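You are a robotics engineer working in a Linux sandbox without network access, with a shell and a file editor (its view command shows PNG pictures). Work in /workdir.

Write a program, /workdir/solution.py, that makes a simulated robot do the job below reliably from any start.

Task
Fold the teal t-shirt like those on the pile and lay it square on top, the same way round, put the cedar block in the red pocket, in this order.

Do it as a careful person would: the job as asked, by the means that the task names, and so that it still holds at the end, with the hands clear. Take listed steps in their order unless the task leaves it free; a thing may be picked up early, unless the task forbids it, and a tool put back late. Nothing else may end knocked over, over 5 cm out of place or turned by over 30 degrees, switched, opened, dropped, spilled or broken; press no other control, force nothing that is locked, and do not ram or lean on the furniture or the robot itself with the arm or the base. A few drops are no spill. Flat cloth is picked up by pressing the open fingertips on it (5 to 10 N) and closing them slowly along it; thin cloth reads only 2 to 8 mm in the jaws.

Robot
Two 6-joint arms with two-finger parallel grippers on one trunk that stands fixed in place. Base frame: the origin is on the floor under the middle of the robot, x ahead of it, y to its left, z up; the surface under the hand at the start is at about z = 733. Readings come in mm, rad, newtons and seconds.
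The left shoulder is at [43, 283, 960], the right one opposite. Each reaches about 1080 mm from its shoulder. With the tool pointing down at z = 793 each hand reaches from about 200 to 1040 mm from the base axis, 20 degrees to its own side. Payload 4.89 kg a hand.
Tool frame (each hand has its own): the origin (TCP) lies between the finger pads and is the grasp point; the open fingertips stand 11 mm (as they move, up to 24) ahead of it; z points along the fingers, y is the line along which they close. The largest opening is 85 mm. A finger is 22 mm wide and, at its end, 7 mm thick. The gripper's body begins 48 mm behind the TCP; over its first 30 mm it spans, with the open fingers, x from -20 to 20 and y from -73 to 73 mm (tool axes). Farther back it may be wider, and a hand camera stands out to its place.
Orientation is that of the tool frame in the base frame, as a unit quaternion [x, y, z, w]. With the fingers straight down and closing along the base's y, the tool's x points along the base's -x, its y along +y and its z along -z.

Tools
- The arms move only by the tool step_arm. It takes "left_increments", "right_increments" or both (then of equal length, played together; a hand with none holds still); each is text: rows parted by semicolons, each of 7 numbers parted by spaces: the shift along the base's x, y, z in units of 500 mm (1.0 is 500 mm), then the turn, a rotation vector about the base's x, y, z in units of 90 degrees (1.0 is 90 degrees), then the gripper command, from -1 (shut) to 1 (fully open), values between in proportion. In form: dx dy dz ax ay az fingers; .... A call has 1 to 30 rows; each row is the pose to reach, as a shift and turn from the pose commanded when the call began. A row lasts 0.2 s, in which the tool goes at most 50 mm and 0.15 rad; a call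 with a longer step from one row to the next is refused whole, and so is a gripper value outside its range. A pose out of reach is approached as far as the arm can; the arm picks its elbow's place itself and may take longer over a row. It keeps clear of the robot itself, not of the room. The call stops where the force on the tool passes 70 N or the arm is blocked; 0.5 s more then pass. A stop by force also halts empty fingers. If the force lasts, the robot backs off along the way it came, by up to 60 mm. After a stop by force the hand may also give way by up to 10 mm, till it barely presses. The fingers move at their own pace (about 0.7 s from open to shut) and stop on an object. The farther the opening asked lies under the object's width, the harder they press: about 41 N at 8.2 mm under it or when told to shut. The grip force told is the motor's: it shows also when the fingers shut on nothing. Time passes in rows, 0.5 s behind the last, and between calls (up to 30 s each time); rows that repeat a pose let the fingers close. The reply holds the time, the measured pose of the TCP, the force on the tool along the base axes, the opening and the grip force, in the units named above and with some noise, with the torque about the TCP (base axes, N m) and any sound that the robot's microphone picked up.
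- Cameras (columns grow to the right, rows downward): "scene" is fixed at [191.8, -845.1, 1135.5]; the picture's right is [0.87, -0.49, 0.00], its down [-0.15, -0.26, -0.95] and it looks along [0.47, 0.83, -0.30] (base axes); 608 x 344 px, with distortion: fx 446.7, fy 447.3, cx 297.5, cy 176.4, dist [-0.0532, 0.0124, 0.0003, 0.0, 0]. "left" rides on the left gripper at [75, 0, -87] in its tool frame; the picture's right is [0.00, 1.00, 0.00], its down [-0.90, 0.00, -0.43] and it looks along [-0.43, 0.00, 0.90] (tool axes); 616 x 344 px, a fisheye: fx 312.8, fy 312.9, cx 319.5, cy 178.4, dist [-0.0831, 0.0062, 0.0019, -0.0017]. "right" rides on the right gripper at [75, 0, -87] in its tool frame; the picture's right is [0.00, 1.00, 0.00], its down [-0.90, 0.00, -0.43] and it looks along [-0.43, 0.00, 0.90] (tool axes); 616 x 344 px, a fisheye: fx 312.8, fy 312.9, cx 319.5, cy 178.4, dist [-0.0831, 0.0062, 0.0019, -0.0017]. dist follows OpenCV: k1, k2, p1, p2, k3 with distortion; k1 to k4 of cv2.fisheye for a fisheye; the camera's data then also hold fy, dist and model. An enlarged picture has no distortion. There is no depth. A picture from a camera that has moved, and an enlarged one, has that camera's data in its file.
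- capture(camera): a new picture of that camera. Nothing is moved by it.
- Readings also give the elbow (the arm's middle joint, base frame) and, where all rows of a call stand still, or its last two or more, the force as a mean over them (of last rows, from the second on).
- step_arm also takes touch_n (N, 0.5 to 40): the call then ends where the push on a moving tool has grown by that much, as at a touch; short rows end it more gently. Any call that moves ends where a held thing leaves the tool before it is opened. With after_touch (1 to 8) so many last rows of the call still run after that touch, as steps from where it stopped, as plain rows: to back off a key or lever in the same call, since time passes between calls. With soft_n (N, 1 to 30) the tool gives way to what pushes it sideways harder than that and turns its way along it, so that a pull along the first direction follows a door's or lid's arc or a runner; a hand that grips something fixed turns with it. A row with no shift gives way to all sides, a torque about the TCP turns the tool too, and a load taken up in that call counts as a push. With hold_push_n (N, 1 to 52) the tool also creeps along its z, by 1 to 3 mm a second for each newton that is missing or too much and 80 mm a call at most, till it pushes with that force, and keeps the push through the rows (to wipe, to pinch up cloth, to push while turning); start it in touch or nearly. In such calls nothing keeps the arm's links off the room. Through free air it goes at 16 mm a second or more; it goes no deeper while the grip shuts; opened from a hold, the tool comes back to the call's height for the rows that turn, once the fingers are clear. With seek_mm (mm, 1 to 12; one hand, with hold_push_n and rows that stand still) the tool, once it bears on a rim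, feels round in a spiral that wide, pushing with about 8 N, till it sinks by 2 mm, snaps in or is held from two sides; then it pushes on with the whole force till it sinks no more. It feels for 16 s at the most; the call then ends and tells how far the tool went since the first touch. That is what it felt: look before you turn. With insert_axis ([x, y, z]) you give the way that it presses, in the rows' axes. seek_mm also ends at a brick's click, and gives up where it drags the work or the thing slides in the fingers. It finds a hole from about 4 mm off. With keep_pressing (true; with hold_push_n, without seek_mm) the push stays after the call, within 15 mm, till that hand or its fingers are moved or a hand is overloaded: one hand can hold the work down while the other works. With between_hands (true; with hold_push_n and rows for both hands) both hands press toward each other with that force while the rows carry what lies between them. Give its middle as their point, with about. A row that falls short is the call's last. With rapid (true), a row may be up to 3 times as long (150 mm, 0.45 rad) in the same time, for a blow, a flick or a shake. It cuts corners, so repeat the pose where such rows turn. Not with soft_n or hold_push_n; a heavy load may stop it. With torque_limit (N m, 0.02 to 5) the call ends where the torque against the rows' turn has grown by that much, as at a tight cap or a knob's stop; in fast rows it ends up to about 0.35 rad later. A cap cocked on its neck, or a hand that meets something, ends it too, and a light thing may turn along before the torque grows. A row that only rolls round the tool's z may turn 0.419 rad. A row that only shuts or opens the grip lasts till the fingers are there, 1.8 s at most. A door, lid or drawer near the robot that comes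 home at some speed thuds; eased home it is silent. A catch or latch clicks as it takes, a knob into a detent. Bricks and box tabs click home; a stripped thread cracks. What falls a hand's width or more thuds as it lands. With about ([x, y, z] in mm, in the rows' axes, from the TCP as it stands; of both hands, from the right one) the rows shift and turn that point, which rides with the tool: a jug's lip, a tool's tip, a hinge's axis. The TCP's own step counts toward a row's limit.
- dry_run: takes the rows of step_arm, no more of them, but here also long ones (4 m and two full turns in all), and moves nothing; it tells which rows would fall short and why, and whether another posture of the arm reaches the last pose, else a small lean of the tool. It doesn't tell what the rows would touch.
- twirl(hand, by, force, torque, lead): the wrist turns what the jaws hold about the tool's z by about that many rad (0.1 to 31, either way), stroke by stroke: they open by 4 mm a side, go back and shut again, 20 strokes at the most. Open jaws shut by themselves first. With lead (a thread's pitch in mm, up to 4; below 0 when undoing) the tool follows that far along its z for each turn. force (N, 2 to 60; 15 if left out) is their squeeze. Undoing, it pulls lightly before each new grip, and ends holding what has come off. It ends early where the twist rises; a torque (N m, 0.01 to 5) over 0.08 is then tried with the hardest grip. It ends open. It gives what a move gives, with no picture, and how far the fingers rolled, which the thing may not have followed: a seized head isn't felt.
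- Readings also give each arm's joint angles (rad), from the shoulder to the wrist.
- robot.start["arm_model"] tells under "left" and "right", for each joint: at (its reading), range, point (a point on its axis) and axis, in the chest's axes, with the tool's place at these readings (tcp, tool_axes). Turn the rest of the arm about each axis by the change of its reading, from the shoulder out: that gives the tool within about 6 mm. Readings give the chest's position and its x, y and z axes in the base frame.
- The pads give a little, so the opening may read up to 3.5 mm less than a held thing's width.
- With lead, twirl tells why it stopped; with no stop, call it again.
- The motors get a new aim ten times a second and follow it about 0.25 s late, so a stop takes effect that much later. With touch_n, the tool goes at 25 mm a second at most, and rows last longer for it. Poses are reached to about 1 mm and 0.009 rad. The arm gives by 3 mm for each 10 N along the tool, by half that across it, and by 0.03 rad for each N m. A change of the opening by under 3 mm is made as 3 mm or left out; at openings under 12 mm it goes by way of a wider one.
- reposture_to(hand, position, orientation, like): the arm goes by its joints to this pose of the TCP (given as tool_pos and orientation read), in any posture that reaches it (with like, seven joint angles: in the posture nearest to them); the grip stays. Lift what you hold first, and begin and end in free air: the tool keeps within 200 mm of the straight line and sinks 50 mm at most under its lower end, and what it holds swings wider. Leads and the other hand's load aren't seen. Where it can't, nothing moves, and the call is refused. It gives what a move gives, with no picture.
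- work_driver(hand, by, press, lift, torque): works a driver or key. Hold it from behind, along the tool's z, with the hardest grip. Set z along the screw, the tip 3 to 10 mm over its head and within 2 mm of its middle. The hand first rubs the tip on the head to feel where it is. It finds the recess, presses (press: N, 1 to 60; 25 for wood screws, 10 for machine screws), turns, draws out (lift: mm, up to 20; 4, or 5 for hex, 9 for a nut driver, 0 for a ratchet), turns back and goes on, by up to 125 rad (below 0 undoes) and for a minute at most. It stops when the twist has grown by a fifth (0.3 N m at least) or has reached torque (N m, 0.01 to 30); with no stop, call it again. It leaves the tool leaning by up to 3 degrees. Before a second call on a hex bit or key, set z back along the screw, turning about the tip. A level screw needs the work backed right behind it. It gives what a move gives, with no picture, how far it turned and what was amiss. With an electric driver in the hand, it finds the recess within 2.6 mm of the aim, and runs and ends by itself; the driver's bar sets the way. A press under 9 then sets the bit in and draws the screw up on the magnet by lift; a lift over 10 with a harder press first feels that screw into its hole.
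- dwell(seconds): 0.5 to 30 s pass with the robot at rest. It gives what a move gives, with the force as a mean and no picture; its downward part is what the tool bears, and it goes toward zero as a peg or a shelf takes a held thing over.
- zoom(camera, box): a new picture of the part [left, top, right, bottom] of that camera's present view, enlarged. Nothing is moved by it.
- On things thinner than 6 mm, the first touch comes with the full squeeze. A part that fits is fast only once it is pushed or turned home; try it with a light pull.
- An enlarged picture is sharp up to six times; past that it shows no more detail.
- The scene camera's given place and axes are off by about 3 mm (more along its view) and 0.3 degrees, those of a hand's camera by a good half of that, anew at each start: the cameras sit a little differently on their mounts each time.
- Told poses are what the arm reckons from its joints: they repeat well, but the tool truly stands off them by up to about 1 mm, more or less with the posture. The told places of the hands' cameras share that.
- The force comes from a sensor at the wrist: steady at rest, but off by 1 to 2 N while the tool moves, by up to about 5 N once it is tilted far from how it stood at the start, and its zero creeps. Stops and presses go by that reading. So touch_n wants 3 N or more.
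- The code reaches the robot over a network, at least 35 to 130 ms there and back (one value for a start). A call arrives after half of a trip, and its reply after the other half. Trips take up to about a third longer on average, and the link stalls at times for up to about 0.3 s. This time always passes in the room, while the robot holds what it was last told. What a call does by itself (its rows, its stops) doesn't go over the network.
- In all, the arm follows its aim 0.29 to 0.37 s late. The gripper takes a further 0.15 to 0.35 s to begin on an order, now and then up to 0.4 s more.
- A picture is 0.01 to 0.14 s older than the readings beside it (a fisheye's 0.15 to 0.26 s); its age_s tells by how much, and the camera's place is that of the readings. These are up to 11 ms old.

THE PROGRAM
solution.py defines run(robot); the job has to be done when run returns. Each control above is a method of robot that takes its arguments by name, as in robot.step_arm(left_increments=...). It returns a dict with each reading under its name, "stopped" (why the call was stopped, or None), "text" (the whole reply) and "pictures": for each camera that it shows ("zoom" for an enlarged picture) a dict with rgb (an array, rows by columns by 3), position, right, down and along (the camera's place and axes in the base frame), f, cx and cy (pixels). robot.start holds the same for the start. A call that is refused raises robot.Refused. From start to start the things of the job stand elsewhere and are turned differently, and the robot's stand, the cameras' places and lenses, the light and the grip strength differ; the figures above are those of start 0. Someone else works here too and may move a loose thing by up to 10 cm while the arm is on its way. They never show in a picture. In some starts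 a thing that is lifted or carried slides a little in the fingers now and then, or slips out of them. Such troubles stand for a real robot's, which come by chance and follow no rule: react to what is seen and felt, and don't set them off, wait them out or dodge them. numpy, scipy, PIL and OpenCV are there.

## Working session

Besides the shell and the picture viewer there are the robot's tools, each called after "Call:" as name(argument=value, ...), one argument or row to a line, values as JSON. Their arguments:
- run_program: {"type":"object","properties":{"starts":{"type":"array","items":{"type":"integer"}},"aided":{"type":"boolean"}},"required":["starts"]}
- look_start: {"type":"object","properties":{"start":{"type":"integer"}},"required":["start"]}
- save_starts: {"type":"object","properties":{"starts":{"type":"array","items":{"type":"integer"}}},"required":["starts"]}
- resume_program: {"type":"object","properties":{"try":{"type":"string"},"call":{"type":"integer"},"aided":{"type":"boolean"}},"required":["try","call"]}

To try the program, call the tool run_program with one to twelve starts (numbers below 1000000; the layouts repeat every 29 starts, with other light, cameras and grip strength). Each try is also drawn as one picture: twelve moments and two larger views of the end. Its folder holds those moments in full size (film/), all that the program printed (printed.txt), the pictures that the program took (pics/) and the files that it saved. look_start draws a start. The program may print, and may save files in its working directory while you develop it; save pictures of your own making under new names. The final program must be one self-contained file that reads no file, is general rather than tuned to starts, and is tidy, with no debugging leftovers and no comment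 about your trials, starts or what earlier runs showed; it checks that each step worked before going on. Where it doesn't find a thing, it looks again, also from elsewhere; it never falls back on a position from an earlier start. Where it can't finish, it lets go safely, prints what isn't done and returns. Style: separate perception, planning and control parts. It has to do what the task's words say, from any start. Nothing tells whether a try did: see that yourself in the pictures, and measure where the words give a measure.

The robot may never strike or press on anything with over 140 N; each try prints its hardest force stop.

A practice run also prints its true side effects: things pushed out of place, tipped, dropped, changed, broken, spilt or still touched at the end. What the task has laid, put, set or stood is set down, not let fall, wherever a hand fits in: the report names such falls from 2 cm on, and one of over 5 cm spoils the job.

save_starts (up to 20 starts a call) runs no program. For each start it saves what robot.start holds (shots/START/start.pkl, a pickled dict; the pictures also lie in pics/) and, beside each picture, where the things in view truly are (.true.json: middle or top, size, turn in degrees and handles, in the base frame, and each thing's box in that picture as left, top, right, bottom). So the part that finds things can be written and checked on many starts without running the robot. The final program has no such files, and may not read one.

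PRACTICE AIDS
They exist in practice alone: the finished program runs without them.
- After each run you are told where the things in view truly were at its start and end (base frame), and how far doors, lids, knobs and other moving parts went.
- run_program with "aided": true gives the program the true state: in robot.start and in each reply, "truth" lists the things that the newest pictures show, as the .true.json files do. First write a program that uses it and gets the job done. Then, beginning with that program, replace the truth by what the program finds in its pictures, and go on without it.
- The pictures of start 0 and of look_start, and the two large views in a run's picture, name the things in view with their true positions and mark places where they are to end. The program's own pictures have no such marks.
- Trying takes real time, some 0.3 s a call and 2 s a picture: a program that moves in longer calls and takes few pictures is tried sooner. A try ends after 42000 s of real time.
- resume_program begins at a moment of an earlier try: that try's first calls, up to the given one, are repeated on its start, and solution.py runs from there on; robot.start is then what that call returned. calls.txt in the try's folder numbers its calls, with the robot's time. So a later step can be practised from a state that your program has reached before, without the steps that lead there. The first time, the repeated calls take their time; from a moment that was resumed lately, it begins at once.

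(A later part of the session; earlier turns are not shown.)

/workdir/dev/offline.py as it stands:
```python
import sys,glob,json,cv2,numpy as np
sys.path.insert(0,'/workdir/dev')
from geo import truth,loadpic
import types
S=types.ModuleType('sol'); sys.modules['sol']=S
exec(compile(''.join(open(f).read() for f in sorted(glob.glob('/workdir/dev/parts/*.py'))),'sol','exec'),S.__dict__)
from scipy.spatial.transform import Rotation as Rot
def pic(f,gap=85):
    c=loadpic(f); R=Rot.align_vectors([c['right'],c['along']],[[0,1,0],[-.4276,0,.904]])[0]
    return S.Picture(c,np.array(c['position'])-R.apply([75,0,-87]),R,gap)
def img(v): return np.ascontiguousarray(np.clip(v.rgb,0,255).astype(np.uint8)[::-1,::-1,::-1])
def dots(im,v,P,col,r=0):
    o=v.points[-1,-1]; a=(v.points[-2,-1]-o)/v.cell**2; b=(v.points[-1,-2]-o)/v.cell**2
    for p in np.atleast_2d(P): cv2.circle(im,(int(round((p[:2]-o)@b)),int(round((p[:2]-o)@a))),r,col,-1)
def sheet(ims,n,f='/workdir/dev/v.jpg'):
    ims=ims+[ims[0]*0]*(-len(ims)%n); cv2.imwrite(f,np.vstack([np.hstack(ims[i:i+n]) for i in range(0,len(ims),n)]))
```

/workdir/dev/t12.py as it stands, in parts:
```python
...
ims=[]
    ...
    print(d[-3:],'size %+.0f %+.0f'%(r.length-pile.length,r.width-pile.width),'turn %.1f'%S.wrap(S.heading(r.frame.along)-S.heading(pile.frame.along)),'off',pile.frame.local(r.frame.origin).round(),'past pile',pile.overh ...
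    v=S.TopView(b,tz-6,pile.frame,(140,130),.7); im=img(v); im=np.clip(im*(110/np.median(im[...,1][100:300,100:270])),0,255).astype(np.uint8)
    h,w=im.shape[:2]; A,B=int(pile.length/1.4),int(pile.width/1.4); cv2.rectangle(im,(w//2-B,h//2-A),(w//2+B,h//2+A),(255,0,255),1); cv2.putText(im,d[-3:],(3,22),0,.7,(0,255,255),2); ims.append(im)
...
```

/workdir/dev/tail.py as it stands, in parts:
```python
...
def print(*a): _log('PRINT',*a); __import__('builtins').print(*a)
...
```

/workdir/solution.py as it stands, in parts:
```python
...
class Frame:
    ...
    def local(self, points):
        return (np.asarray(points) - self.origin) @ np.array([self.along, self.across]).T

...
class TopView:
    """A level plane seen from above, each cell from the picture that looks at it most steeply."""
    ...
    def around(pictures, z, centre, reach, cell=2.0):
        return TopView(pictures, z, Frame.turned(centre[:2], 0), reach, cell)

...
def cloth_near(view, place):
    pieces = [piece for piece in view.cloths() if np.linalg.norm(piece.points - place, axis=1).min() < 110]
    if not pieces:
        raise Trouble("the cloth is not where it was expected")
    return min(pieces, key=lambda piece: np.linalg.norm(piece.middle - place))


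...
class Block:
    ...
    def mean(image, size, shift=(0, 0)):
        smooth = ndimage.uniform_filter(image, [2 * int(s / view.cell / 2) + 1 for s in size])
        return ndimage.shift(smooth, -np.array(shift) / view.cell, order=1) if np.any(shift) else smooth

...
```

View /workdir/dev/v.jpg

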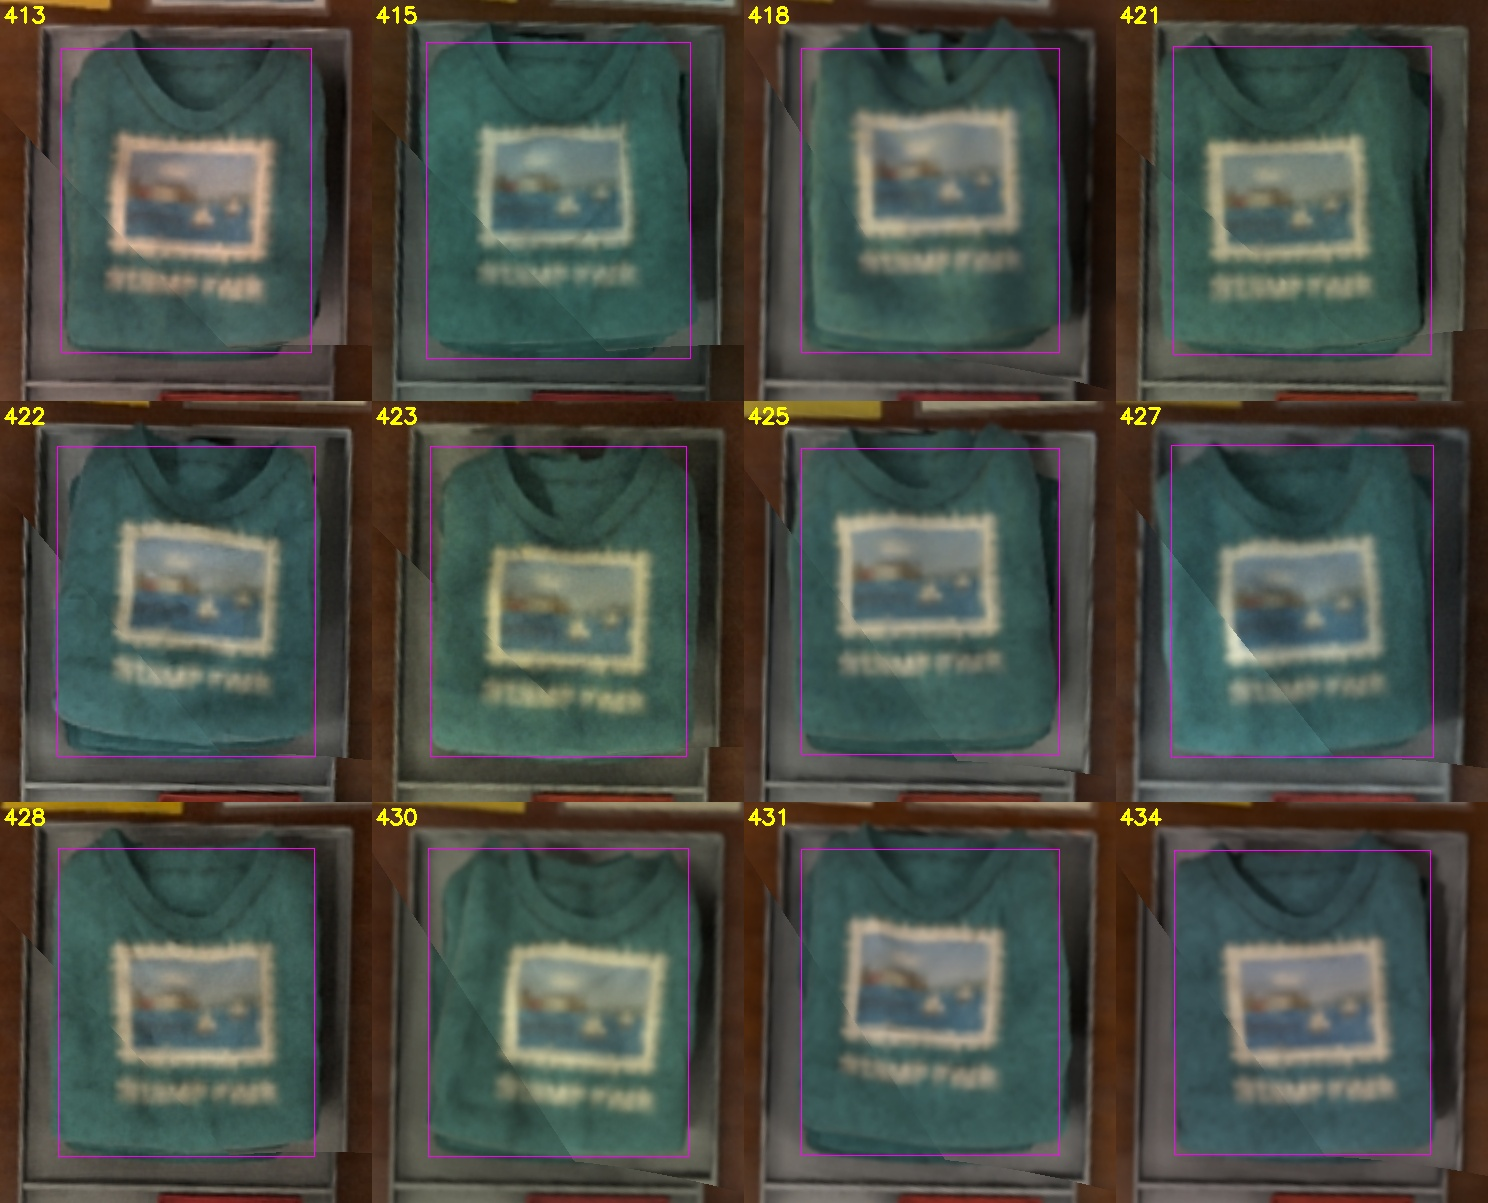

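```bash
cd /workdir; cp solution.py dev/solution_027.py; python3 - <<'E'
s=open('dev/t12.py').read()
s=s.replace("    v=S.TopView(b,tz-6","""    def stamp(P,z):
        c=S.cloth_near(S.TopView.around(P,z,pl,200,1.),pl); q=pile.frame.local(c.printed); e=pile.frame.local(c.points); return np.r_[np.percentile(q[:,0],97),np.mean(np.percentile(q[:,1],[3,97])),e[:,0].max(),e[abs(e[:,1])<50,0].min()].round()
    print('      pile',stamp(a,pz-4),'mine',stamp(b,tz)); D.append(stamp(b,tz)-stamp(a,pz-4))
    if len(sys.argv)>2 and d[-3:] in sys.argv[2]:
        im=img(S.TopView(a,pz-6,pile.frame,(140,130),.7)); h,w=im.shape[:2]; A,B=int(pile.length/1.4),int(pile.width/1.4); cv2.rectangle(im,(w//2-B,h//2-A),(w//2+B,h//2+A),(255,0,255),1); ims.append(im)
    elif len(sys.argv)>2: continue
    v=S.TopView(b,tz-6""").replace("ims=[]","ims=[];D=[]")+"print(np.mean(D,0),np.std(D,0))\n"
open('dev/t12.py','w').write(s)
E
python3 dev/t12.py 027 425,428 | grep -v size; python3 - <<'E'
import json,glob
for f in glob.glob('/workdir/shots/1/**/*left.true.json',recursive=True):
    T=json.load(open(f)); T=T if isinstance(T,list) else list(T.values())[-1]
    for t in T:
        if 'folded' in t['name']: print(t)
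E
```

```text
      pile [  41.   -0.  112. -110.] mine [  40.   -4.  111. -112.]
      pile [  40.    0.  116. -114.] mine [  47.    1.  121. -115.]
      pile [  39.    0.  112. -111.] mine [  58.   -6.  122. -113.]
      pile [  39.    0.  114. -112.] mine [  39.    9.  117. -114.]
      pile [  40.   -0.  114. -112.] mine [  49.   -8.  120. -113.]
      pile [  40.    0.  114. -112.] mine [  32.   -8.  113. -114.]
      pile [  39.   -0.  113. -111.] mine [  57.    7.  119. -113.]
      pile [  40.    0.  114. -113.] mine [  39.   -0.  117. -114.]
      pile [  40.    0.  114. -112.] mine [  37.   -7.  118. -113.]
      pile [  39.   -0.  113. -112.] mine [  35.  -18.  112. -113.]
      pile [  39.   -0.  112. -112.] mine [  51.    4.  119. -113.]
      pile [  39.    0.  112. -111.] mine [  38.   -5.  113. -112.]
[ 3.91666667 -2.91666667  3.5        -1.41666667] [8.49959149 7.20484019 3.37885582 0.49300665]
{'name': 'folded teal t-shirt', 'centre': [684.0, 448.0, 770.0], 'corners': [[576.0, 368.0, 772.0], [779.0, 361.0, 775.0], [766.0, 547.0, 777.0], [565.0, 507.0, 772.0]], 'top_z': 781.0, 'box': [337, 138, 471, 283]}
{'name': 'folded teal t-shirt', 'centre': [678.0, 453.0, 750.0], 'corners': [[566.0, 379.0, 752.0], [768.0, 362.0, 757.0], [789.0, 521.0, 756.0], [563.0, 517.0, 753.0]], 'top_z': 760.0, 'box': [346, 129, 471, 157]}
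```

View /workdir/dev/v.jpg

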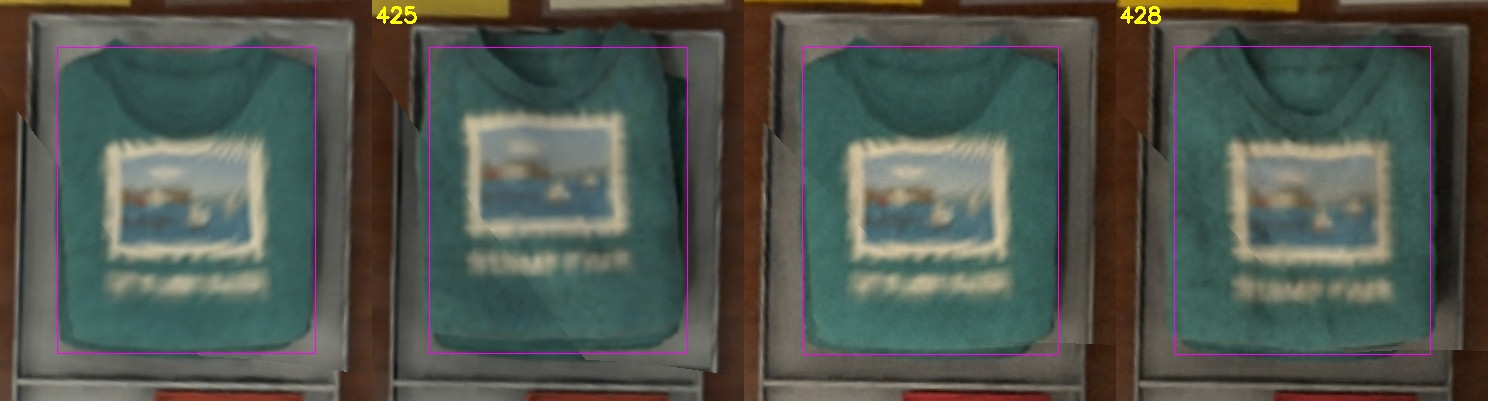

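Call:
run_program(
  starts=[29000,58001,87002,116003,145004,174006,203008,232010,261013,290018,319020,348026],
)

```text
start 29000: the program ran to its end; ended at 308 s after 154 calls; force stops 0; side effects: none; picture: runs/028_start29000/film.png
truly, at the start (base frame, mm): teal t-shirt middle [723.0, -76.0, 735.0], its own corners (two of the hem, then the upper outer ends) [[936.0, -265.0, 734.0], [920.0, 31.0, 734.0], [638.0, 187.0, 735.0], [582.0, -314.0, 735.0]], the middle of its top edge [521.0, -54.0, 734.0], 100% lying open; cedar block middle [792.0, -404.0, 747.0], turned 161.0 degrees; red pocket top [553.0, 334.0, 738.0], turned -95.0 degrees; numbering press knob middle [773.0, -522.0, 808.0], turned to -0.0 degrees (shut 0.0, open 18.0); shallow basket middle [552.0, -463.0, 758.0], turned -97.0 degrees; numbering press middle [777.0, -523.0, 776.0], turned -97.0 degrees; folded teal t-shirt middle [728.0, 354.0, 766.0]; keeping tray middle [690.0, 362.0, 741.0], turned -95.0 degrees; folded teal t-shirt middle [723.0, 360.0, 746.0]; postage printer print key middle [1063.0, -347.0, 863.0], slid to -0.0 (shut 0.0, open 3.0); desk right top drawer middle [600.0, -334.0, 580.0], slid to 0.0 (shut 0.0, open 360.0); postal scale tare key middle [987.0, -184.0, 755.0], slid to -0.0 (shut 0.0, open 3.0); postage printer middle [1075.0, -348.0, 795.0], turned -97.0 degrees
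truly, at the end (base frame, mm): teal t-shirt middle [719.0, 349.0, 777.0], its own corners (two of the hem, then the upper outer ends) [[838.0, 396.0, 772.0], [810.0, 294.0, 771.0], [725.0, 386.0, 774.0], [733.0, 290.0, 780.0]], the middle of its top edge [832.0, 328.0, 775.0], 26% lying open; cedar block middle [552.0, 335.0, 755.0], turned 175.0 degrees; red pocket top [553.0, 334.0, 738.0], turned -95.0 degrees; shallow basket middle [552.0, -463.0, 758.0], turned -97.0 degrees; keeping tray middle [690.0, 362.0, 741.0], turned -95.0 degrees; folded teal t-shirt middle [728.0, 353.0, 760.0]; folded teal t-shirt middle [723.0, 360.0, 744.0]; numbering press knob middle [773.0, -522.0, 808.0], turned to -0.0 degrees (shut 0.0, open 18.0); numbering press middle [777.0, -523.0, 776.0], turned -97.0 degrees; desk right top drawer middle [600.0, -334.0, 580.0], slid to 0.0 (shut 0.0, open 360.0)
truly, parts that move: numbering press knob turns from 0 (shut) to 18 (open) degrees: -0 at the start, -0 to -0 on the way, -0 at the end; postage printer print key slides from 0 (shut) to 3 (open) mm: -0 at the start, -0 to -0 on the way, -0 at the end; desk right top drawer slides from 0 (shut) to 360 (open) mm: 0 at the start, 0 to 0 on the way, 0 at the end; postal scale tare key slides from 0 (shut) to 3 (open) mm: -0 at the start, -0 to -0 on the way, -0 at the end; library seal press lever turns from 0 (shut) to 26 (open) degrees: -0 at the start, -0 to -0 on the way, -0 at the end; desk right second drawer slides from 0 (shut) to 360 (open) mm: 0 at the start, 0 to 0 on the way, 0 at the end; library seal press seal die slides from 0 (shut) to 16 (open) mm: -0 at the start, -0 to -0 on the way, -0 at the end; sleeve heat sealer bar turns from 0 (shut) to 24 (open) degrees: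 -0 at the start, -0 to -0 on the way, -0 at the end

start 58001: the program ran to its end; ended at 298 s after 154 calls; force stops 0; side effects: none; picture: runs/028_start58001/film.png
truly, at the start (base frame, mm): teal t-shirt middle [726.0, 53.0, 739.0], its own corners (two of the hem, then the upper outer ends) [[968.0, -98.0, 738.0], [946.0, 234.0, 739.0], [595.0, 298.0, 740.0], [627.0, -206.0, 740.0]], the middle of its top edge [523.0, 40.0, 738.0], 100% lying open; cedar block middle [836.0, -271.0, 751.0], turned -175.0 degrees; red pocket top [513.0, 403.0, 742.0], turned -87.0 degrees; folded teal t-shirt middle [684.0, 448.0, 770.0]; folded teal t-shirt middle [678.0, 453.0, 750.0]; keeping tray middle [645.0, 450.0, 745.0], turned -87.0 degrees; sleeved postcard middle [888.0, 417.0, 737.0], turned -89.0 degrees; shallow basket middle [605.0, -351.0, 762.0], turned -90.0 degrees; lot ticket middle [888.0, 587.0, 737.0], turned -92.0 degrees; numbering press knob middle [832.0, -383.0, 812.0], turned to -0.0 degrees (shut 0.0, open 18.0); library seal press lever middle [811.0, 767.0, 869.0], turned to -0.0 degrees (shut 0.0, open 26.0); numbering press middle [835.0, -383.0, 780.0], turned -90.0 degrees; library seal press seal die middle [838.0, 767.0, 795.0], slid to -0.0 (shut 0.0, open 16.0)
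truly, at the end (base frame, mm): teal t-shirt middle [677.0, 445.0, 780.0], its own corners (two of the hem, then the upper outer ends) [[769.0, 484.0, 775.0], [796.0, 427.0, 779.0], [669.0, 504.0, 779.0], [718.0, 387.0, 786.0]], the middle of its top edge [792.0, 455.0, 779.0], 25% lying open; cedar block middle [513.0, 402.0, 759.0], turned -176.0 degrees; red pocket top [513.0, 403.0, 742.0], turned -87.0 degrees; shallow basket middle [605.0, -351.0, 762.0], turned -90.0 degrees; keeping tray middle [645.0, 450.0, 745.0], turned -87.0 degrees; folded teal t-shirt middle [684.0, 448.0, 762.0]; folded teal t-shirt middle [678.0, 453.0, 748.0]; numbering press knob middle [832.0, -383.0, 812.0], turned to -0.0 degrees (shut 0.0, open 18.0); numbering press middle [835.0, -383.0, 780.0], turned -90.0 degrees
truly, parts that move: numbering press knob turns from 0 (shut) to 18 (open) degrees: -0 at the start, -0 to -0 on the way, -0 at the end; library seal press lever turns from 0 (shut) to 26 (open) degrees: -0 at the start, -0 to -0 on the way, -0 at the end; library seal press seal die slides from 0 (shut) to 16 (open) mm: -0 at the start, -0 to -0 on the way, -0 at the end; postage printer print key slides from 0 (shut) to 3 (open) mm: -0 at the start, -0 to -0 on the way, -0 at the end; postal scale tare key slides from 0 (shut) to 3 (open) mm: -0 at the start, -0 to -0 on the way, -0 at the end; desk right top drawer slides from 0 (shut) to 360 (open) mm: 0 at the start, 0 to 0 on the way, 0 at the end; desk right second drawer slides from 0 (shut) to 360 (open) mm: 0 at the start, 0 to 0 on the way, 0 at the end; sleeve heat sealer bar turns from 0 (shut) to 24 (open) degrees: -0 at the start, -0 to -0 on the way, -0 at the end

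start 87002: the program ran to its end; ended at 292 s after 155 calls; force stops 0; side effects: none; picture: runs/028_start87002/film.png
truly, at the start (base frame, mm): teal t-shirt middle [741.0, -44.0, 742.0], its own corners (two of the hem, then the upper outer ends) [[942.0, -243.0, 741.0], [993.0, 87.0, 741.0], [653.0, 210.0, 741.0], [584.0, -263.0, 741.0]], the middle of its top edge [552.0, -35.0, 741.0], 100% lying open; cedar block middle [784.0, -365.0, 753.0], turned 159.0 degrees; red pocket top [578.0, 369.0, 744.0], turned -97.0 degrees; shallow basket middle [578.0, -428.0, 764.0], turned -96.0 degrees; numbering press knob middle [800.0, -486.0, 814.0], turned to -0.0 degrees (shut 0.0, open 18.0); keeping tray middle [716.0, 393.0, 747.0], turned -97.0 degrees; folded teal t-shirt middle [754.0, 384.0, 773.0]; numbering press middle [803.0, -486.0, 782.0], turned -96.0 degrees; folded teal t-shirt middle [749.0, 391.0, 753.0]; desk right top drawer middle [625.0, -299.0, 586.0], slid to 0.0 (shut 0.0, open 360.0)
truly, at the end (base frame, mm): teal t-shirt middle [744.0, 393.0, 783.0], its own corners (two of the hem, then the upper outer ends) [[865.0, 457.0, 778.0], [850.0, 340.0, 776.0], [754.0, 459.0, 782.0], [764.0, 344.0, 785.0]], the middle of its top edge [855.0, 391.0, 782.0], 27% lying open; cedar block middle [576.0, 368.0, 761.0], turned 173.0 degrees; red pocket top [578.0, 369.0, 744.0], turned -97.0 degrees; shallow basket middle [578.0, -428.0, 764.0], turned -96.0 degrees; keeping tray middle [716.0, 393.0, 747.0], turned -97.0 degrees; folded teal t-shirt middle [754.0, 384.0, 765.0]; folded teal t-shirt middle [749.0, 390.0, 751.0]; numbering press knob middle [800.0, -486.0, 814.0], turned to -0.0 degrees (shut 0.0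, open 18.0); numbering press middle [803.0, -486.0, 782.0], turned -96.0 degrees
truly, parts that move: numbering press knob turns from 0 (shut) to 18 (open) degrees: -0 at the start, -0 to -0 on the way, -0 at the end; desk right top drawer slides from 0 (shut) to 360 (open) mm: 0 at the start, 0 to 0 on the way, 0 at the end; postal scale tare key slides from 0 (shut) to 3 (open) mm: -0 at the start, -0 to -0 on the way, -0 at the end; library seal press lever turns from 0 (shut) to 26 (open) degrees: -0 at the start, -0 to -0 on the way, -0 at the end; postage printer print key slides from 0 (shut) to 3 (open) mm: -0 at the start, -0 to -0 on the way, -0 at the end; desk right second drawer slides from 0 (shut) to 360 (open) mm: 45.1 at the start, 45.1 to 45.1 on the way, 45.1 at the end; sleeve heat sealer bar turns from 0 (shut) to 24 (open) degrees: -0 at the start, -0 to -0 on the way, -0 at the end; library seal press seal die slides from 0 (shut) to 16 (open) mm: -0 at the start, -0 to -0 on the way, -0 at the end

start 116003: the program ran to its end; ended at 327 s after 166 calls; force stops 0; side effects: none; picture: runs/028_start116003/film.png
truly, at the start (base frame, mm): teal t-shirt middle [829.0, -24.0, 733.0], its own corners (two of the hem, then the upper outer ends) [[1049.0, -205.0, 733.0], [1071.0, 127.0, 733.0], [731.0, 236.0, 734.0], [698.0, -268.0, 734.0]], the middle of its top edge [626.0, -10.0, 732.0], 100% lying open; cedar block middle [896.0, -345.0, 745.0], turned 177.0 degrees; red pocket top [637.0, 373.0, 736.0], turned -92.0 degrees; keeping tray middle [773.0, 409.0, 739.0], turned -92.0 degrees; folded teal t-shirt middle [811.0, 404.0, 764.0]; folded teal t-shirt middle [805.0, 409.0, 745.0]; sleeved postcard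 middle [1010.0, 330.0, 732.0], turned -92.0 degrees
truly, at the end (base frame, mm): teal t-shirt middle [799.0, 398.0, 775.0], its own corners (two of the hem, then the upper outer ends) [[917.0, 432.0, 773.0], [904.0, 357.0, 769.0], [810.0, 419.0, 774.0], [830.0, 338.0, 782.0]], the middle of its top edge [911.0, 407.0, 774.0], 25% lying open; cedar block middle [638.0, 368.0, 753.0], turned -180.0 degrees; red pocket top [637.0, 373.0, 736.0], turned -92.0 degrees; shallow basket middle [686.0, -435.0, 756.0], turned -93.0 degrees; keeping tray middle [773.0, 409.0, 739.0], turned -92.0 degrees; folded teal t-shirt middle [811.0, 403.0, 758.0]; folded teal t-shirt middle [805.0, 409.0, 742.0]
truly, parts that move: postal scale tare key slides from 0 (shut) to 3 (open) mm: -0 at the start, -0 to -0 on the way, -0 at the end; numbering press knob turns from 0 (shut) to 18 (open) degrees: -0 at the start, -0 to -0 on the way, -0 at the end; library seal press lever turns from 0 (shut) to 26 (open) degrees: -0 at the start, -0 to -0 on the way, -0 at the end; library seal press seal die slides from 0 (shut) to 16 (open) mm: -0 at the start, -0 to -0 on the way, -0 at the end; postage printer print key slides from 0 (shut) to 3 (open) mm: -0 at the start, -0 to -0 on the way, -0 at the end; desk right top drawer slides from 0 (shut) to 360 (open) mm: 0 at the start, 0 to 0 on the way, 0 at the end; desk right second drawer slides from 0 (shut) to 360 (open) mm: 26.4 at the start, 26.4 to 26.4 on the way, 26.4 at the end; sleeve heat sealer bar turns from 0 (shut) to 24 (open) degrees: -0 at the start, -0 to -0 on the way, -0 at the end

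start 145004: the program ran to its end; ended at 307 s after 155 calls; force stops 0; side effects: none; picture: runs/028_start145004/film.png
truly, at the start (base frame, mm): teal t-shirt middle [784.0, 34.0, 723.0], its own corners (two of the hem, then the upper outer ends) [[552.0, 198.0, 722.0], [555.0, -135.0, 723.0], [908.0, -208.0, 723.0], [903.0, 278.0, 722.0]], the middle of its top edge [972.0, 45.0, 722.0], 100% lying open; cedar block middle [859.0, -292.0, 735.0], turned 176.0 degrees; red pocket top [580.0, 411.0, 726.0], turned -96.0 degrees; folded teal t-shirt middle [756.0, 429.0, 754.0]; keeping tray middle [718.0, 437.0, 729.0], turned -96.0 degrees; folded teal t-shirt middle [750.0, 435.0, 734.0]; shallow basket middle [622.0, -364.0, 746.0], turned -94.0 degrees
truly, at the end (base frame, mm): teal t-shirt middle [747.0, 431.0, 764.0], its own corners (two of the hem, then the upper outer ends) [[856.0, 492.0, 755.0], [863.0, 378.0, 756.0], [767.0, 487.0, 769.0], [751.0, 408.0, 758.0]], the middle of its top edge [857.0, 420.0, 764.0], 26% lying open; cedar block middle [579.0, 411.0, 743.0], turned 175.0 degrees; red pocket top [580.0, 411.0, 726.0], turned -96.0 degrees; shallow basket middle [622.0, -364.0, 746.0], turned -94.0 degrees; keeping tray middle [718.0, 437.0, 729.0], turned -96.0 degrees; folded teal t-shirt middle [756.0, 429.0, 746.0]; folded teal t-shirt middle [750.0, 435.0, 732.0]; numbering press knob middle [846.0, -412.0, 796.0], turned to -0.0 degrees (shut 0.0, open 18.0); numbering press middle [850.0, -412.0, 764.0], turned -94.0 degrees
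truly, parts that move: numbering press knob turns from 0 (shut) to 18 (open) degrees: -0 at the start, -0 to -0 on the way, -0 at the end; desk right top drawer slides from 0 (shut) to 360 (open) mm: 26.9 at the start, 26.9 to 26.9 on the way, 26.9 at the end; postal scale tare key slides from 0 (shut) to 3 (open) mm: -0 at the start, -0 to -0 on the way, -0 at the end; library seal press lever turns from 0 (shut) to 26 (open) degrees: -0 at the start, -0 to -0 on the way, -0 at the end; postage printer print key slides from 0 (shut) to 3 (open) mm: -0 at the start, -0 to -0 on the way, -0 at the end; desk right second drawer slides from 0 (shut) to 360 (open) mm: 66.9 at the start, 66.9 to 66.9 on the way, 66.9 at the end; sleeve heat sealer bar turns from 0 (shut) to 24 (open) degrees: -0 at the start, -0 to -0 on the way, -0 at the end

start 174006: the program ran to its end; ended at 299 s after 155 calls; force stops 0; side effects: none; picture: runs/028_start174006/film.png
truly, at the start (base frame, mm): teal t-shirt middle [711.0, 52.0, 733.0], its own corners (two of the hem, then the upper outer ends) [[513.0, 67.0, 750.0], [513.0, -153.0, 732.0], [870.0, -173.0, 733.0], [772.0, 322.0, 733.0]], the middle of its top edge [908.0, 92.0, 732.0], 100% lying open; cedar block middle [798.0, -257.0, 744.0], turned 179.0 degrees; red pocket top [452.0, 399.0, 735.0], turned -84.0 degrees; shallow basket middle [626.0, -364.0, 755.0], turned -83.0 degrees; numbering press knob middle [855.0, -369.0, 806.0], turned to -0.0 degrees (shut 0.0, open 18.0); folded teal t-shirt middle [620.0, 452.0, 764.0]; folded teal t-shirt middle [614.0, 457.0, 744.0]; keeping tray middle [581.0, 452.0, 738.0], turned -84.0 degrees; numbering press middle [858.0, -369.0, 773.0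], turned -83.0 degrees; sleeved postcard middle [814.0, 432.0, 731.0], turned -82.0 degrees; desk right top drawer middle [589.0, -234.0, 577.0], slid to 52.7 (shut 0.0, open 360.0); postal scale tare key middle [981.0, 11.0, 752.0], slid to -0.0 (shut 0.0, open 3.0); postage printer print key middle [1094.0, -128.0, 861.0], slid to -0.0 (shut 0.0, open 3.0)
truly, at the end (base frame, mm): teal t-shirt middle [599.0, 445.0, 776.0], its own corners (two of the hem, then the upper outer ends) [[707.0, 498.0, 772.0], [730.0, 447.0, 779.0], [603.0, 509.0, 787.0], [601.0, 414.0, 772.0]], the middle of its top edge [704.0, 460.0, 787.0], 25% lying open; cedar block middle [453.0, 398.0, 752.0], turned -175.0 degrees; red pocket top [452.0, 399.0, 735.0], turned -84.0 degrees; folded teal t-shirt middle [620.0, 451.0, 758.0]; keeping tray middle [581.0, 452.0, 738.0], turned -84.0 degrees; shallow basket middle [626.0, -364.0, 755.0], turned -83.0 degrees; folded teal t-shirt middle [614.0, 457.0, 742.0]; numbering press knob middle [855.0, -369.0, 806.0], turned to -0.0 degrees (shut 0.0, open 18.0); sleeved postcard middle [814.0, 432.0, 731.0], turned -82.0 degrees; numbering press middle [858.0, -369.0, 773.0], turned -83.0 degrees
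truly, parts that move: numbering press knob turns from 0 (shut) to 18 (open) degrees: -0 at the start, -0 to -0 on the way, -0 at the end; desk right top drawer slides from 0 (shut) to 360 (open) mm: 52.7 at the start, 52.7 to 52.7 on the way, 52.7 at the end; postal scale tare key slides from 0 (shut) to 3 (open) mm: -0 at the start, -0 to -0 on the way, -0 at the end; postage printer print key slides from 0 (shut) to 3 (open) mm: -0 at the start, -0 to -0 on the way, -0 at the end; desk right second drawer slides from 0 (shut) to 360 (open) mm: 0 at the start, 0 to 0 on the way, 0 at the end; library seal press lever turns from 0 (shut) to 26 (open) degrees: -0 at the start, -0 to -0 on the way, -0 at the end; library seal press seal die slides from 0 (shut) to 16 (open) mm: -0 at the start, -0 to -0 on the way, -0 at the end; sleeve heat sealer bar turns from 0 (shut) to 24 (open) degrees: -0 at the start, -0 to -0 on the way, -0 at the end

start 203008: the program ran to its end; ended at 300 s after 155 calls; force stops 0; side effects: none; picture: runs/028_start203008/film.png
truly, at the start (base frame, mm): teal t-shirt middle [712.0, 48.0, 735.0], its own corners (two of the hem, then the upper outer ends) [[476.0, 195.0, 733.0], [494.0, -138.0, 733.0], [865.0, -141.0, 733.0], [821.0, 292.0, 734.0]], the middle of its top edge [898.0, 57.0, 755.0], 96% lying open; cedar block middle [754.0, -291.0, 745.0], turned -172.0 degrees; red pocket top [515.0, 431.0, 736.0], turned -93.0 degrees; shallow basket middle [548.0, -358.0, 756.0], turned -94.0 degrees; numbering press knob middle [772.0, -407.0, 806.0], turned to -0.0 degrees (shut 0.0, open 18.0); folded teal t-shirt middle [690.0, 458.0, 765.0]; numbering press middle [776.0, -407.0, 774.0], turned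 -94.0 degrees; keeping tray middle [651.0, 465.0, 739.0], turned -93.0 degrees; folded teal t-shirt middle [684.0, 464.0, 745.0]; desk right top drawer middle [590.0, -227.0, 578.0], slid to 0.0 (shut 0.0, open 360.0); postal scale tare key middle [970.0, -59.0, 753.0], slid to -0.0 (shut 0.0, open 3.0); postage printer print key middle [1053.0, -218.0, 861.0], slid to -0.0 (shut 0.0, open 3.0)
truly, at the end (base frame, mm): teal t-shirt middle [679.0, 463.0, 777.0], its own corners (two of the hem, then the upper outer ends) [[792.0, 504.0, 775.0], [785.0, 429.0, 768.0], [684.0, 524.0, 776.0], [711.0, 402.0, 785.0]], the middle of its top edge [793.0, 466.0, 775.0], 26% lying open; cedar block middle [515.0, 431.0, 753.0], turned 177.0 degrees; red pocket top [515.0, 431.0, 736.0], turned -93.0 degrees; shallow basket middle [548.0, -358.0, 756.0], turned -94.0 degrees; keeping tray middle [651.0, 465.0, 739.0], turned -93.0 degrees; folded teal t-shirt middle [690.0, 458.0, 758.0]; numbering press knob middle [772.0, -407.0, 806.0], turned to -0.0 degrees (shut 0.0, open 18.0); folded teal t-shirt middle [684.0, 464.0, 743.0]; numbering press middle [776.0, -407.0, 774.0], turned -94.0 degrees
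truly, parts that move: numbering press knob turns from 0 (shut) to 18 (open) degrees: -0 at the start, -0 to -0 on the way, -0 at the end; desk right top drawer slides from 0 (shut) to 360 (open) mm: 0 at the start, 0 to 0 on the way, 0 at the end; postal scale tare key slides from 0 (shut) to 3 (open) mm: -0 at the start, -0 to -0 on the way, -0 at the end; postage printer print key slides from 0 (shut) to 3 (open) mm: -0 at the start, -0 to -0 on the way, -0 at the end; desk right second drawer slides from 0 (shut) to 360 (open) mm: 0 at the start, 0 to 0 on the way, 0 at the end; library seal press lever turns from 0 (shut) to 26 (open) degrees: -0 at the start, -0 to -0 on the way, -0 at the end; sleeve heat sealer bar turns from 0 (shut) to 24 (open) degrees: -0 at the start, -0 to -0 on the way, -0 at the end; library seal press seal die slides from 0 (shut) to 16 (open) mm: -0 at the start, -0 to -0 on the way, -0 at the end

start 232010: the program ran to its end; ended at 296 s after 154 calls; force stops 0; side effects: none; picture: runs/028_start232010/film.png
truly, at the start (base frame, mm): teal t-shirt middle [816.0, 201.0, 739.0], its own corners (two of the hem, then the upper outer ends) [[552.0, 310.0, 738.0], [628.0, -14.0, 739.0], [985.0, -19.0, 740.0], [870.0, 473.0, 740.0]], the middle of its top edge [1013.0, 247.0, 738.0], 100% lying open; cedar block middle [884.0, -111.0, 751.0], turned -174.0 degrees; red pocket top [574.0, 548.0, 742.0], turned -85.0 degrees; keeping tray middle [704.0, 599.0, 745.0], turned -85.0 degrees; folded teal t-shirt middle [743.0, 599.0, 770.0]; folded teal t-shirt middle [736.0, 604.0, 750.0]; sleeved postcard middle [933.0, 575.0, 737.0], turned -84.0 degrees
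truly, at the end (base frame, mm): teal t-shirt middle [733.0, 599.0, 780.0], its own corners (two of the hem, then the upper outer ends) [[829.0, 682.0, 773.0], [846.0, 575.0, 771.0], [730.0, 642.0, 775.0], [760.0, 545.0, 781.0]], the middle of its top edge [842.0, 622.0, 781.0], 29% lying open; cedar block middle [575.0, 548.0, 759.0], turned -175.0 degrees; red pocket top [574.0, 548.0, 742.0], turned -85.0 degrees; shallow basket middle [719.0, -215.0, 762.0], turned -85.0 degrees; keeping tray middle [704.0, 599.0, 745.0], turned -85.0 degrees; folded teal t-shirt middle [743.0, 599.0, 763.0]; folded teal t-shirt middle [736.0, 604.0, 748.0]
truly, parts that move: numbering press knob turns from 0 (shut) to 18 (open) degrees: -0 at the start, -0 to -0 on the way, -0 at the end; postal scale tare key slides from 0 (shut) to 3 (open) mm: -0 at the start, -0 to -0 on the way, -0 at the end; library seal press lever turns from 0 (shut) to 26 (open) degrees: -0 at the start, -0 to -0 on the way, -0 at the end; library seal press seal die slides from 0 (shut) to 16 (open) mm: -0 at the start, -0 to -0 on the way, -0 at the end; postage printer print key slides from 0 (shut) to 3 (open) mm: -0 at the start, -0 to -0 on the way, -0 at the end; sleeve heat sealer bar turns from 0 (shut) to 24 (open) degrees: -0 at the start, -0 to -0 on the way, -0 at the end; desk right top drawer slides from 0 (shut) to 360 (open) mm: 0 at the start, 0 to 0 on the way, 0 at the end; desk right second drawer slides from 0 (shut) to 360 (open) mm: 0 at the start, 0 to 0 on the way, 0 at the end

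start 261013: the program ran to its end; ended at 309 s after 155 calls; force stops 0; side effects: none; picture: runs/028_start261013/film.png
truly, at the start (base frame, mm): teal t-shirt middle [716.0, 37.0, 734.0], its own corners (two of the hem, then the upper outer ends) [[477.0, 188.0, 733.0], [556.0, -43.0, 746.0], [832.0, -209.0, 732.0], [818.0, 292.0, 734.0]], the middle of its top edge [917.0, 44.0, 733.0], 100% lying open; cedar block middle [753.0, -289.0, 745.0], turned 177.0 degrees; red pocket top [492.0, 384.0, 736.0], turned -87.0 degrees; folded teal t-shirt middle [662.0, 430.0, 765.0]; folded teal t-shirt middle [656.0, 435.0, 745.0]; keeping tray middle [623.0, 432.0, 739.0], turned -87.0 degrees; sleeved postcard middle [865.0, 400.0, 732.0], turned -88.0 degrees; shallow basket middle [586.0, -375.0, 756.0], turned -90.0 degrees; lot ticket middle [863.0, 570.0, 732.0], turned -91.0 degrees; numbering press knob middle [817.0, -401.0, 806.0], turned to -0.0 degrees (shut 0.0, open 18.0); library seal press lever middle [784.0, 749.0, 864.0], turned to -0.0 degrees (shut 0.0, open 26.0)
truly, at the end (base frame, mm): teal t-shirt middle [646.0, 424.0, 775.0], its own corners (two of the hem, then the upper outer ends) [[762.0, 471.0, 774.0], [761.0, 387.0, 769.0], [647.0, 471.0, 773.0], [675.0, 363.0, 788.0]], the middle of its top edge [756.0, 429.0, 779.0], 26% lying open; cedar block middle [491.0, 382.0, 753.0], turned -176.0 degrees; red pocket top [492.0, 384.0, 736.0], turned -87.0 degrees; shallow basket middle [586.0, -375.0, 756.0], turned -90.0 degrees; keeping tray middle [623.0, 432.0, 739.0], turned -87.0 degrees; folded teal t-shirt middle [663.0, 429.0, 757.0]; folded teal t-shirt middle [656.0, 435.0, 742.0]; numbering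 press knob middle [817.0, -401.0, 806.0], turned to -0.0 degrees (shut 0.0, open 18.0); numbering press middle [821.0, -401.0, 774.0], turned -89.0 degrees; sleeved postcard middle [865.0, 400.0, 732.0], turned -88.0 degrees
truly, parts that move: numbering press knob turns from 0 (shut) to 18 (open) degrees: -0 at the start, -0 to -0 on the way, -0 at the end; library seal press lever turns from 0 (shut) to 26 (open) degrees: -0 at the start, -0 to -0 on the way, -0 at the end; postal scale tare key slides from 0 (shut) to 3 (open) mm: -0 at the start, -0 to -0 on the way, -0 at the end; postage printer print key slides from 0 (shut) to 3 (open) mm: -0 at the start, -0 to -0 on the way, -0 at the end; sleeve heat sealer bar turns from 0 (shut) to 24 (open) degrees: -0 at the start, -0 to -0 on the way, -0 at the end; desk right top drawer slides from 0 (shut) to 360 (open) mm: 0 at the start, 0 to 0 on the way, 0 at the end; library seal press seal die slides from 0 (shut) to 16 (open) mm: -0 at the start, -0 to -0 on the way, -0 at the end

start 290018: the program ran to its end; ended at 421 s after 231 calls; force stops 0; side effects: none; picture: runs/028_start290018/film.png
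truly, at the start (base frame, mm): teal t-shirt middle [842.0, 108.0, 742.0], its own corners (two of the hem, then the upper outer ends) [[1076.0, -55.0, 741.0], [1072.0, 278.0, 742.0], [724.0, 359.0, 743.0], [731.0, -146.0, 743.0]], the middle of its top edge [639.0, 106.0, 741.0], 100% lying open; cedar block middle [898.0, -214.0, 753.0], turned 166.0 degrees; red pocket top [634.0, 479.0, 744.0], turned -88.0 degrees; keeping tray middle [766.0, 523.0, 747.0], turned -88.0 degrees; folded teal t-shirt middle [805.0, 521.0, 773.0]; folded teal t-shirt middle [799.0, 526.0, 753.0]
truly, at the end (base frame, mm): teal t-shirt middle [791.0, 522.0, 785.0], its own corners (two of the hem, then the upper outer ends) [[901.0, 566.0, 778.0], [907.0, 509.0, 779.0], [810.0, 590.0, 791.0], [773.0, 485.0, 782.0]], the middle of its top edge [901.0, 531.0, 788.0], 26% lying open; cedar block middle [898.0, -214.0, 753.0], turned 166.0 degrees; red pocket top [634.0, 479.0, 744.0], turned -88.0 degrees; shallow basket middle [724.0, -297.0, 764.0], turned -90.0 degrees; numbering press knob middle [951.0, -328.0, 815.0], turned to -0.0 degrees (shut 0.0, open 18.0); numbering press middle [954.0, -328.0, 782.0], turned -90.0 degrees
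truly, parts that move: numbering press knob turns from 0 (shut) to 18 (open) degrees: -0 at the start, -0 to -0 on the way, -0 at the end; desk right top drawer slides from 0 (shut) to 360 (open) mm: 61.8 at the start, 61.8 to 61.8 on the way, 61.8 at the end; postal scale tare key slides from 0 (shut) to 3 (open) mm: -0 at the start, -0 to -0 on the way, -0 at the end; library seal press lever turns from 0 (shut) to 26 (open) degrees: -0 at the start, -0 to -0 on the way, -0 at the end; library seal press seal die slides from 0 (shut) to 16 (open) mm: -0 at the start, -0 to -0 on the way, -0 at the end; postage printer print key slides from 0 (shut) to 3 (open) mm: -0 at the start, -0 to -0 on the way, -0 at the end; sleeve heat sealer bar turns from 0 (shut) to 24 (open) degrees: -0 at the start, -0 to -0 on the way, -0 at the end; desk right second drawer slides from 0 (shut) to 360 (open) mm: 0 at the start, 0 to 0 on the way, 0 at the end
Not done: the block is not in the pocket (it got away again and again).

start 319020: the program ran to its end; ended at 419 s after 251 calls; force stops 0; side effects: none; picture: runs/028_start319020/film.png
truly, at the start (base frame, mm): teal t-shirt middle [663.0, 73.0, 724.0], its own corners (two of the hem, then the upper outer ends) [[889.0, -94.0, 723.0], [886.0, 236.0, 723.0], [537.0, 315.0, 723.0], [669.0, -42.0, 741.0]], the middle of its top edge [459.0, 60.0, 723.0], 96% lying open; cedar block middle [717.0, -253.0, 735.0], turned -154.0 degrees; red pocket top [441.0, 450.0, 726.0], turned -90.0 degrees; folded teal t-shirt middle [614.0, 484.0, 755.0]; shallow basket middle [534.0, -339.0, 746.0], turned -90.0 degrees; folded teal t-shirt middle [608.0, 490.0, 735.0]; keeping tray middle [575.0,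 489.0, 729.0], turned -90.0 degrees; sleeved postcard middle [823.0, 426.0, 722.0], turned 91.0 degrees; numbering press knob middle [760.0, -373.0, 796.0], turned to -0.0 degrees (shut 0.0, open 18.0); numbering press middle [764.0, -373.0, 764.0], turned -90.0 degrees; lot ticket middle [824.0, 596.0, 722.0], turned -92.0 degrees
truly, at the end (base frame, mm): teal t-shirt middle [597.0, 485.0, 764.0], its own corners (two of the hem, then the upper outer ends) [[709.0, 551.0, 758.0], [716.0, 461.0, 765.0], [614.0, 542.0, 767.0], [586.0, 455.0, 761.0]], the middle of its top edge [705.0, 480.0, 770.0], 26% lying open; cedar block middle [441.0, 449.0, 743.0], turned 0.0 degrees; red pocket top [441.0, 450.0, 726.0], turned -90.0 degrees; shallow basket middle [534.0, -339.0, 746.0], turned -90.0 degrees; folded teal t-shirt middle [614.0, 484.0, 747.0]; keeping tray middle [575.0, 489.0, 729.0], turned -90.0 degrees; folded teal t-shirt middle [608.0, 490.0, 732.0]; numbering press knob middle [760.0, -373.0, 796.0], turned to -0.0 degrees (shut 0.0, open 18.0)
truly, parts that move: numbering press knob turns from 0 (shut) to 18 (open) degrees: -0 at the start, -0 to -0 on the way, -0 at the end; postage printer print key slides from 0 (shut) to 3 (open) mm: -0 at the start, -0 to -0 on the way, -0 at the end; postal scale tare key slides from 0 (shut) to 3 (open) mm: -0 at the start, -0 to -0 on the way, -0 at the end; library seal press lever turns from 0 (shut) to 26 (open) degrees: -0 at the start, -0 to -0 on the way, -0 at the end; sleeve heat sealer bar turns from 0 (shut) to 24 (open) degrees: -0 at the start, -0 to -0 on the way, -0 at the end; desk right top drawer slides from 0 (shut) to 360 (open) mm: 0 at the start, 0 to 0 on the way, 0 at the end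; library seal press seal die slides from 0 (shut) to 16 (open) mm: -0 at the start, -0 to -0 on the way, -0 at the end
Not done: the block is not in the pocket (the block was not found).

start 348026: the program ran to its end; ended at 294 s after 155 calls; force stops 0; side effects: none; picture: runs/028_start348026/film.png
truly, at the start (base frame, mm): teal t-shirt middle [660.0, -14.0, 724.0], its own corners (two of the hem, then the upper outer ends) [[780.0, -72.0, 731.0], [911.0, 122.0, 723.0], [576.0, 247.0, 724.0], [520.0, -255.0, 724.0]], the middle of its top edge [461.0, 6.0, 723.0], 100% lying open; cedar block middle [692.0, -338.0, 735.0], turned 180.0 degrees; red pocket top [480.0, 370.0, 726.0], turned -97.0 degrees; folded teal t-shirt middle [656.0, 386.0, 755.0]; folded teal t-shirt middle [650.0, 392.0, 735.0]; keeping tray middle [617.0, 394.0, 729.0], turned -97.0 degrees; numbering press knob middle [740.0, -460.0, 796.0], turned to -0.0 degrees (shut 0.0, open 18.0); shallow basket middle [516.0, -427.0, 746.0], turned -93.0 degrees; numbering press middle [744.0, -460.0, 764.0], turned -94.0 degrees; sleeved postcard middle [847.0, 335.0, 722.0], turned -93.0 degrees; lot ticket middle [858.0, 504.0, 722.0], turned 84.0 degrees
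truly, at the end (base frame, mm): teal t-shirt middle [656.0, 383.0, 766.0], its own corners (two of the hem, then the upper outer ends) [[758.0, 441.0, 763.0], [756.0, 338.0, 757.0], [693.0, 441.0, 773.0], [665.0, 347.0, 762.0]], the middle of its top edge [774.0, 372.0, 764.0], 28% lying open; cedar block middle [483.0, 369.0, 743.0], turned 173.0 degrees; red pocket top [480.0, 370.0, 726.0], turned -97.0 degrees; shallow basket middle [516.0, -427.0, 746.0], turned -93.0 degrees; folded teal t-shirt middle [656.0, 385.0, 748.0]; keeping tray middle [617.0, 394.0, 729.0], turned -97.0 degrees; folded teal t-shirt middle [650.0, 392.0, 733.0]; numbering press knob middle [740.0, -460.0, 796.0], turned to -0.0 degrees (shut 0.0, open 18.0); numbering press middle [744.0, -460.0, 764.0], turned -94.0 degrees; sleeved postcard middle [847.0, 335.0, 722.0], turned -93.0 degrees; desk right top drawer middle [557.0, -282.0, 568.0], slid to 0.0 (shut 0.0, open 360.0)
truly, parts that move: numbering press knob turns from 0 (shut) to 18 (open) degrees: -0 at the start, -0 to -0 on the way, -0 at the end; postage printer print key slides from 0 (shut) to 3 (open) mm: -0 at the start, -0 to -0 on the way, -0 at the end; postal scale tare key slides from 0 (shut) to 3 (open) mm: -0 at the start, -0 to -0 on the way, -0 at the end; library seal press lever turns from 0 (shut) to 26 (open) degrees: -0 at the start, -0 to -0 on the way, -0 at the end; sleeve heat sealer bar turns from 0 (shut) to 24 (open) degrees: -0 at the start, -0 to -0 on the way, -0 at the end; desk right top drawer slides from 0 (shut) to 360 (open) mm: 0 at the start, 0 to 0 on the way, 0 at the end
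```

```bash
cd /workdir; md5sum solution.py; grep -H . runs/028_*/printed.txt; python3 dev/t12.py 028 | grep -v '^   '
```

```text
180f7003884f67306ccda96ddbdf4b9b  solution.py
runs/028_start290018/printed.txt:Not done: the block is not in the pocket (it got away again and again).
runs/028_start319020/printed.txt:Not done: the block is not in the pocket (the block was not found).
003 size +0 +2 turn 1.4 off [-1. -5.] past pile [ 5. -2.  4. 13.] past own [6. 3. 3. 5.] dz 16.0
004 size +3 +4 turn 1.5 off [ 0. -6.] past pile [13. -1.  4. 12.] past own [9. 3. 3. 4.] dz 14.0
006 size -4 +5 turn 3.2 off [-4. -7.] past pile [ 8. -1.  6. 17.] past own [13.  6.  3.  5.] dz 14.0
008 size +4 +1 turn 3.7 off [ 0. -0.] past pile [12.  9.  4.  7.] past own [7. 5. 4. 4.] dz 18.0
010 size +3 +17 turn 7.9 off [2. 1.] past pile [18. 18.  4. 19.] past own [9. 6. 6. 4.] dz 12.0
013 size -4 +2 turn 2.4 off [-2. -4.] past pile [ 3.  1.  4. 10.] past own [9. 2. 5. 4.] dz 14.0
000 size +7 +3 turn -1.7 off [ 2. -8.] past pile [12.  2.  4. 14.] past own [6. 6. 3. 6.] dz 16.0
018 size -4 -2 turn 1.1 off [-0. -4.] past pile [ 5. -2.  4.  7.] past own [7. 4. 6. 3.] dz 18.0
020 size -5 +1 turn 0.8 off [-2. -6.] past pile [ 3.  2.  3. 10.] past own [7. 9. 4. 3.] dz 14.0
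026 size +16 +3 turn 0.8 off [ 7. -7.] past pile [23. -3.  4. 13.] past own [7. 3. 3. 4.] dz 16.0
001 size +5 -2 turn 3.6 off [ 4. -4.] past pile [13. -2.  5. 15.] past own [6. 6. 7. 7.] dz 16.0
002 size +1 +5 turn 2.7 off [-1.  3.] past pile [11. 12.  5.  3.] past own [9. 6. 4. 4.] dz 16.0
[ 1.25       -6.58333333  1.41666667 -1.91666667] [9.47914377 7.76164    5.49936865 0.49300665]
```

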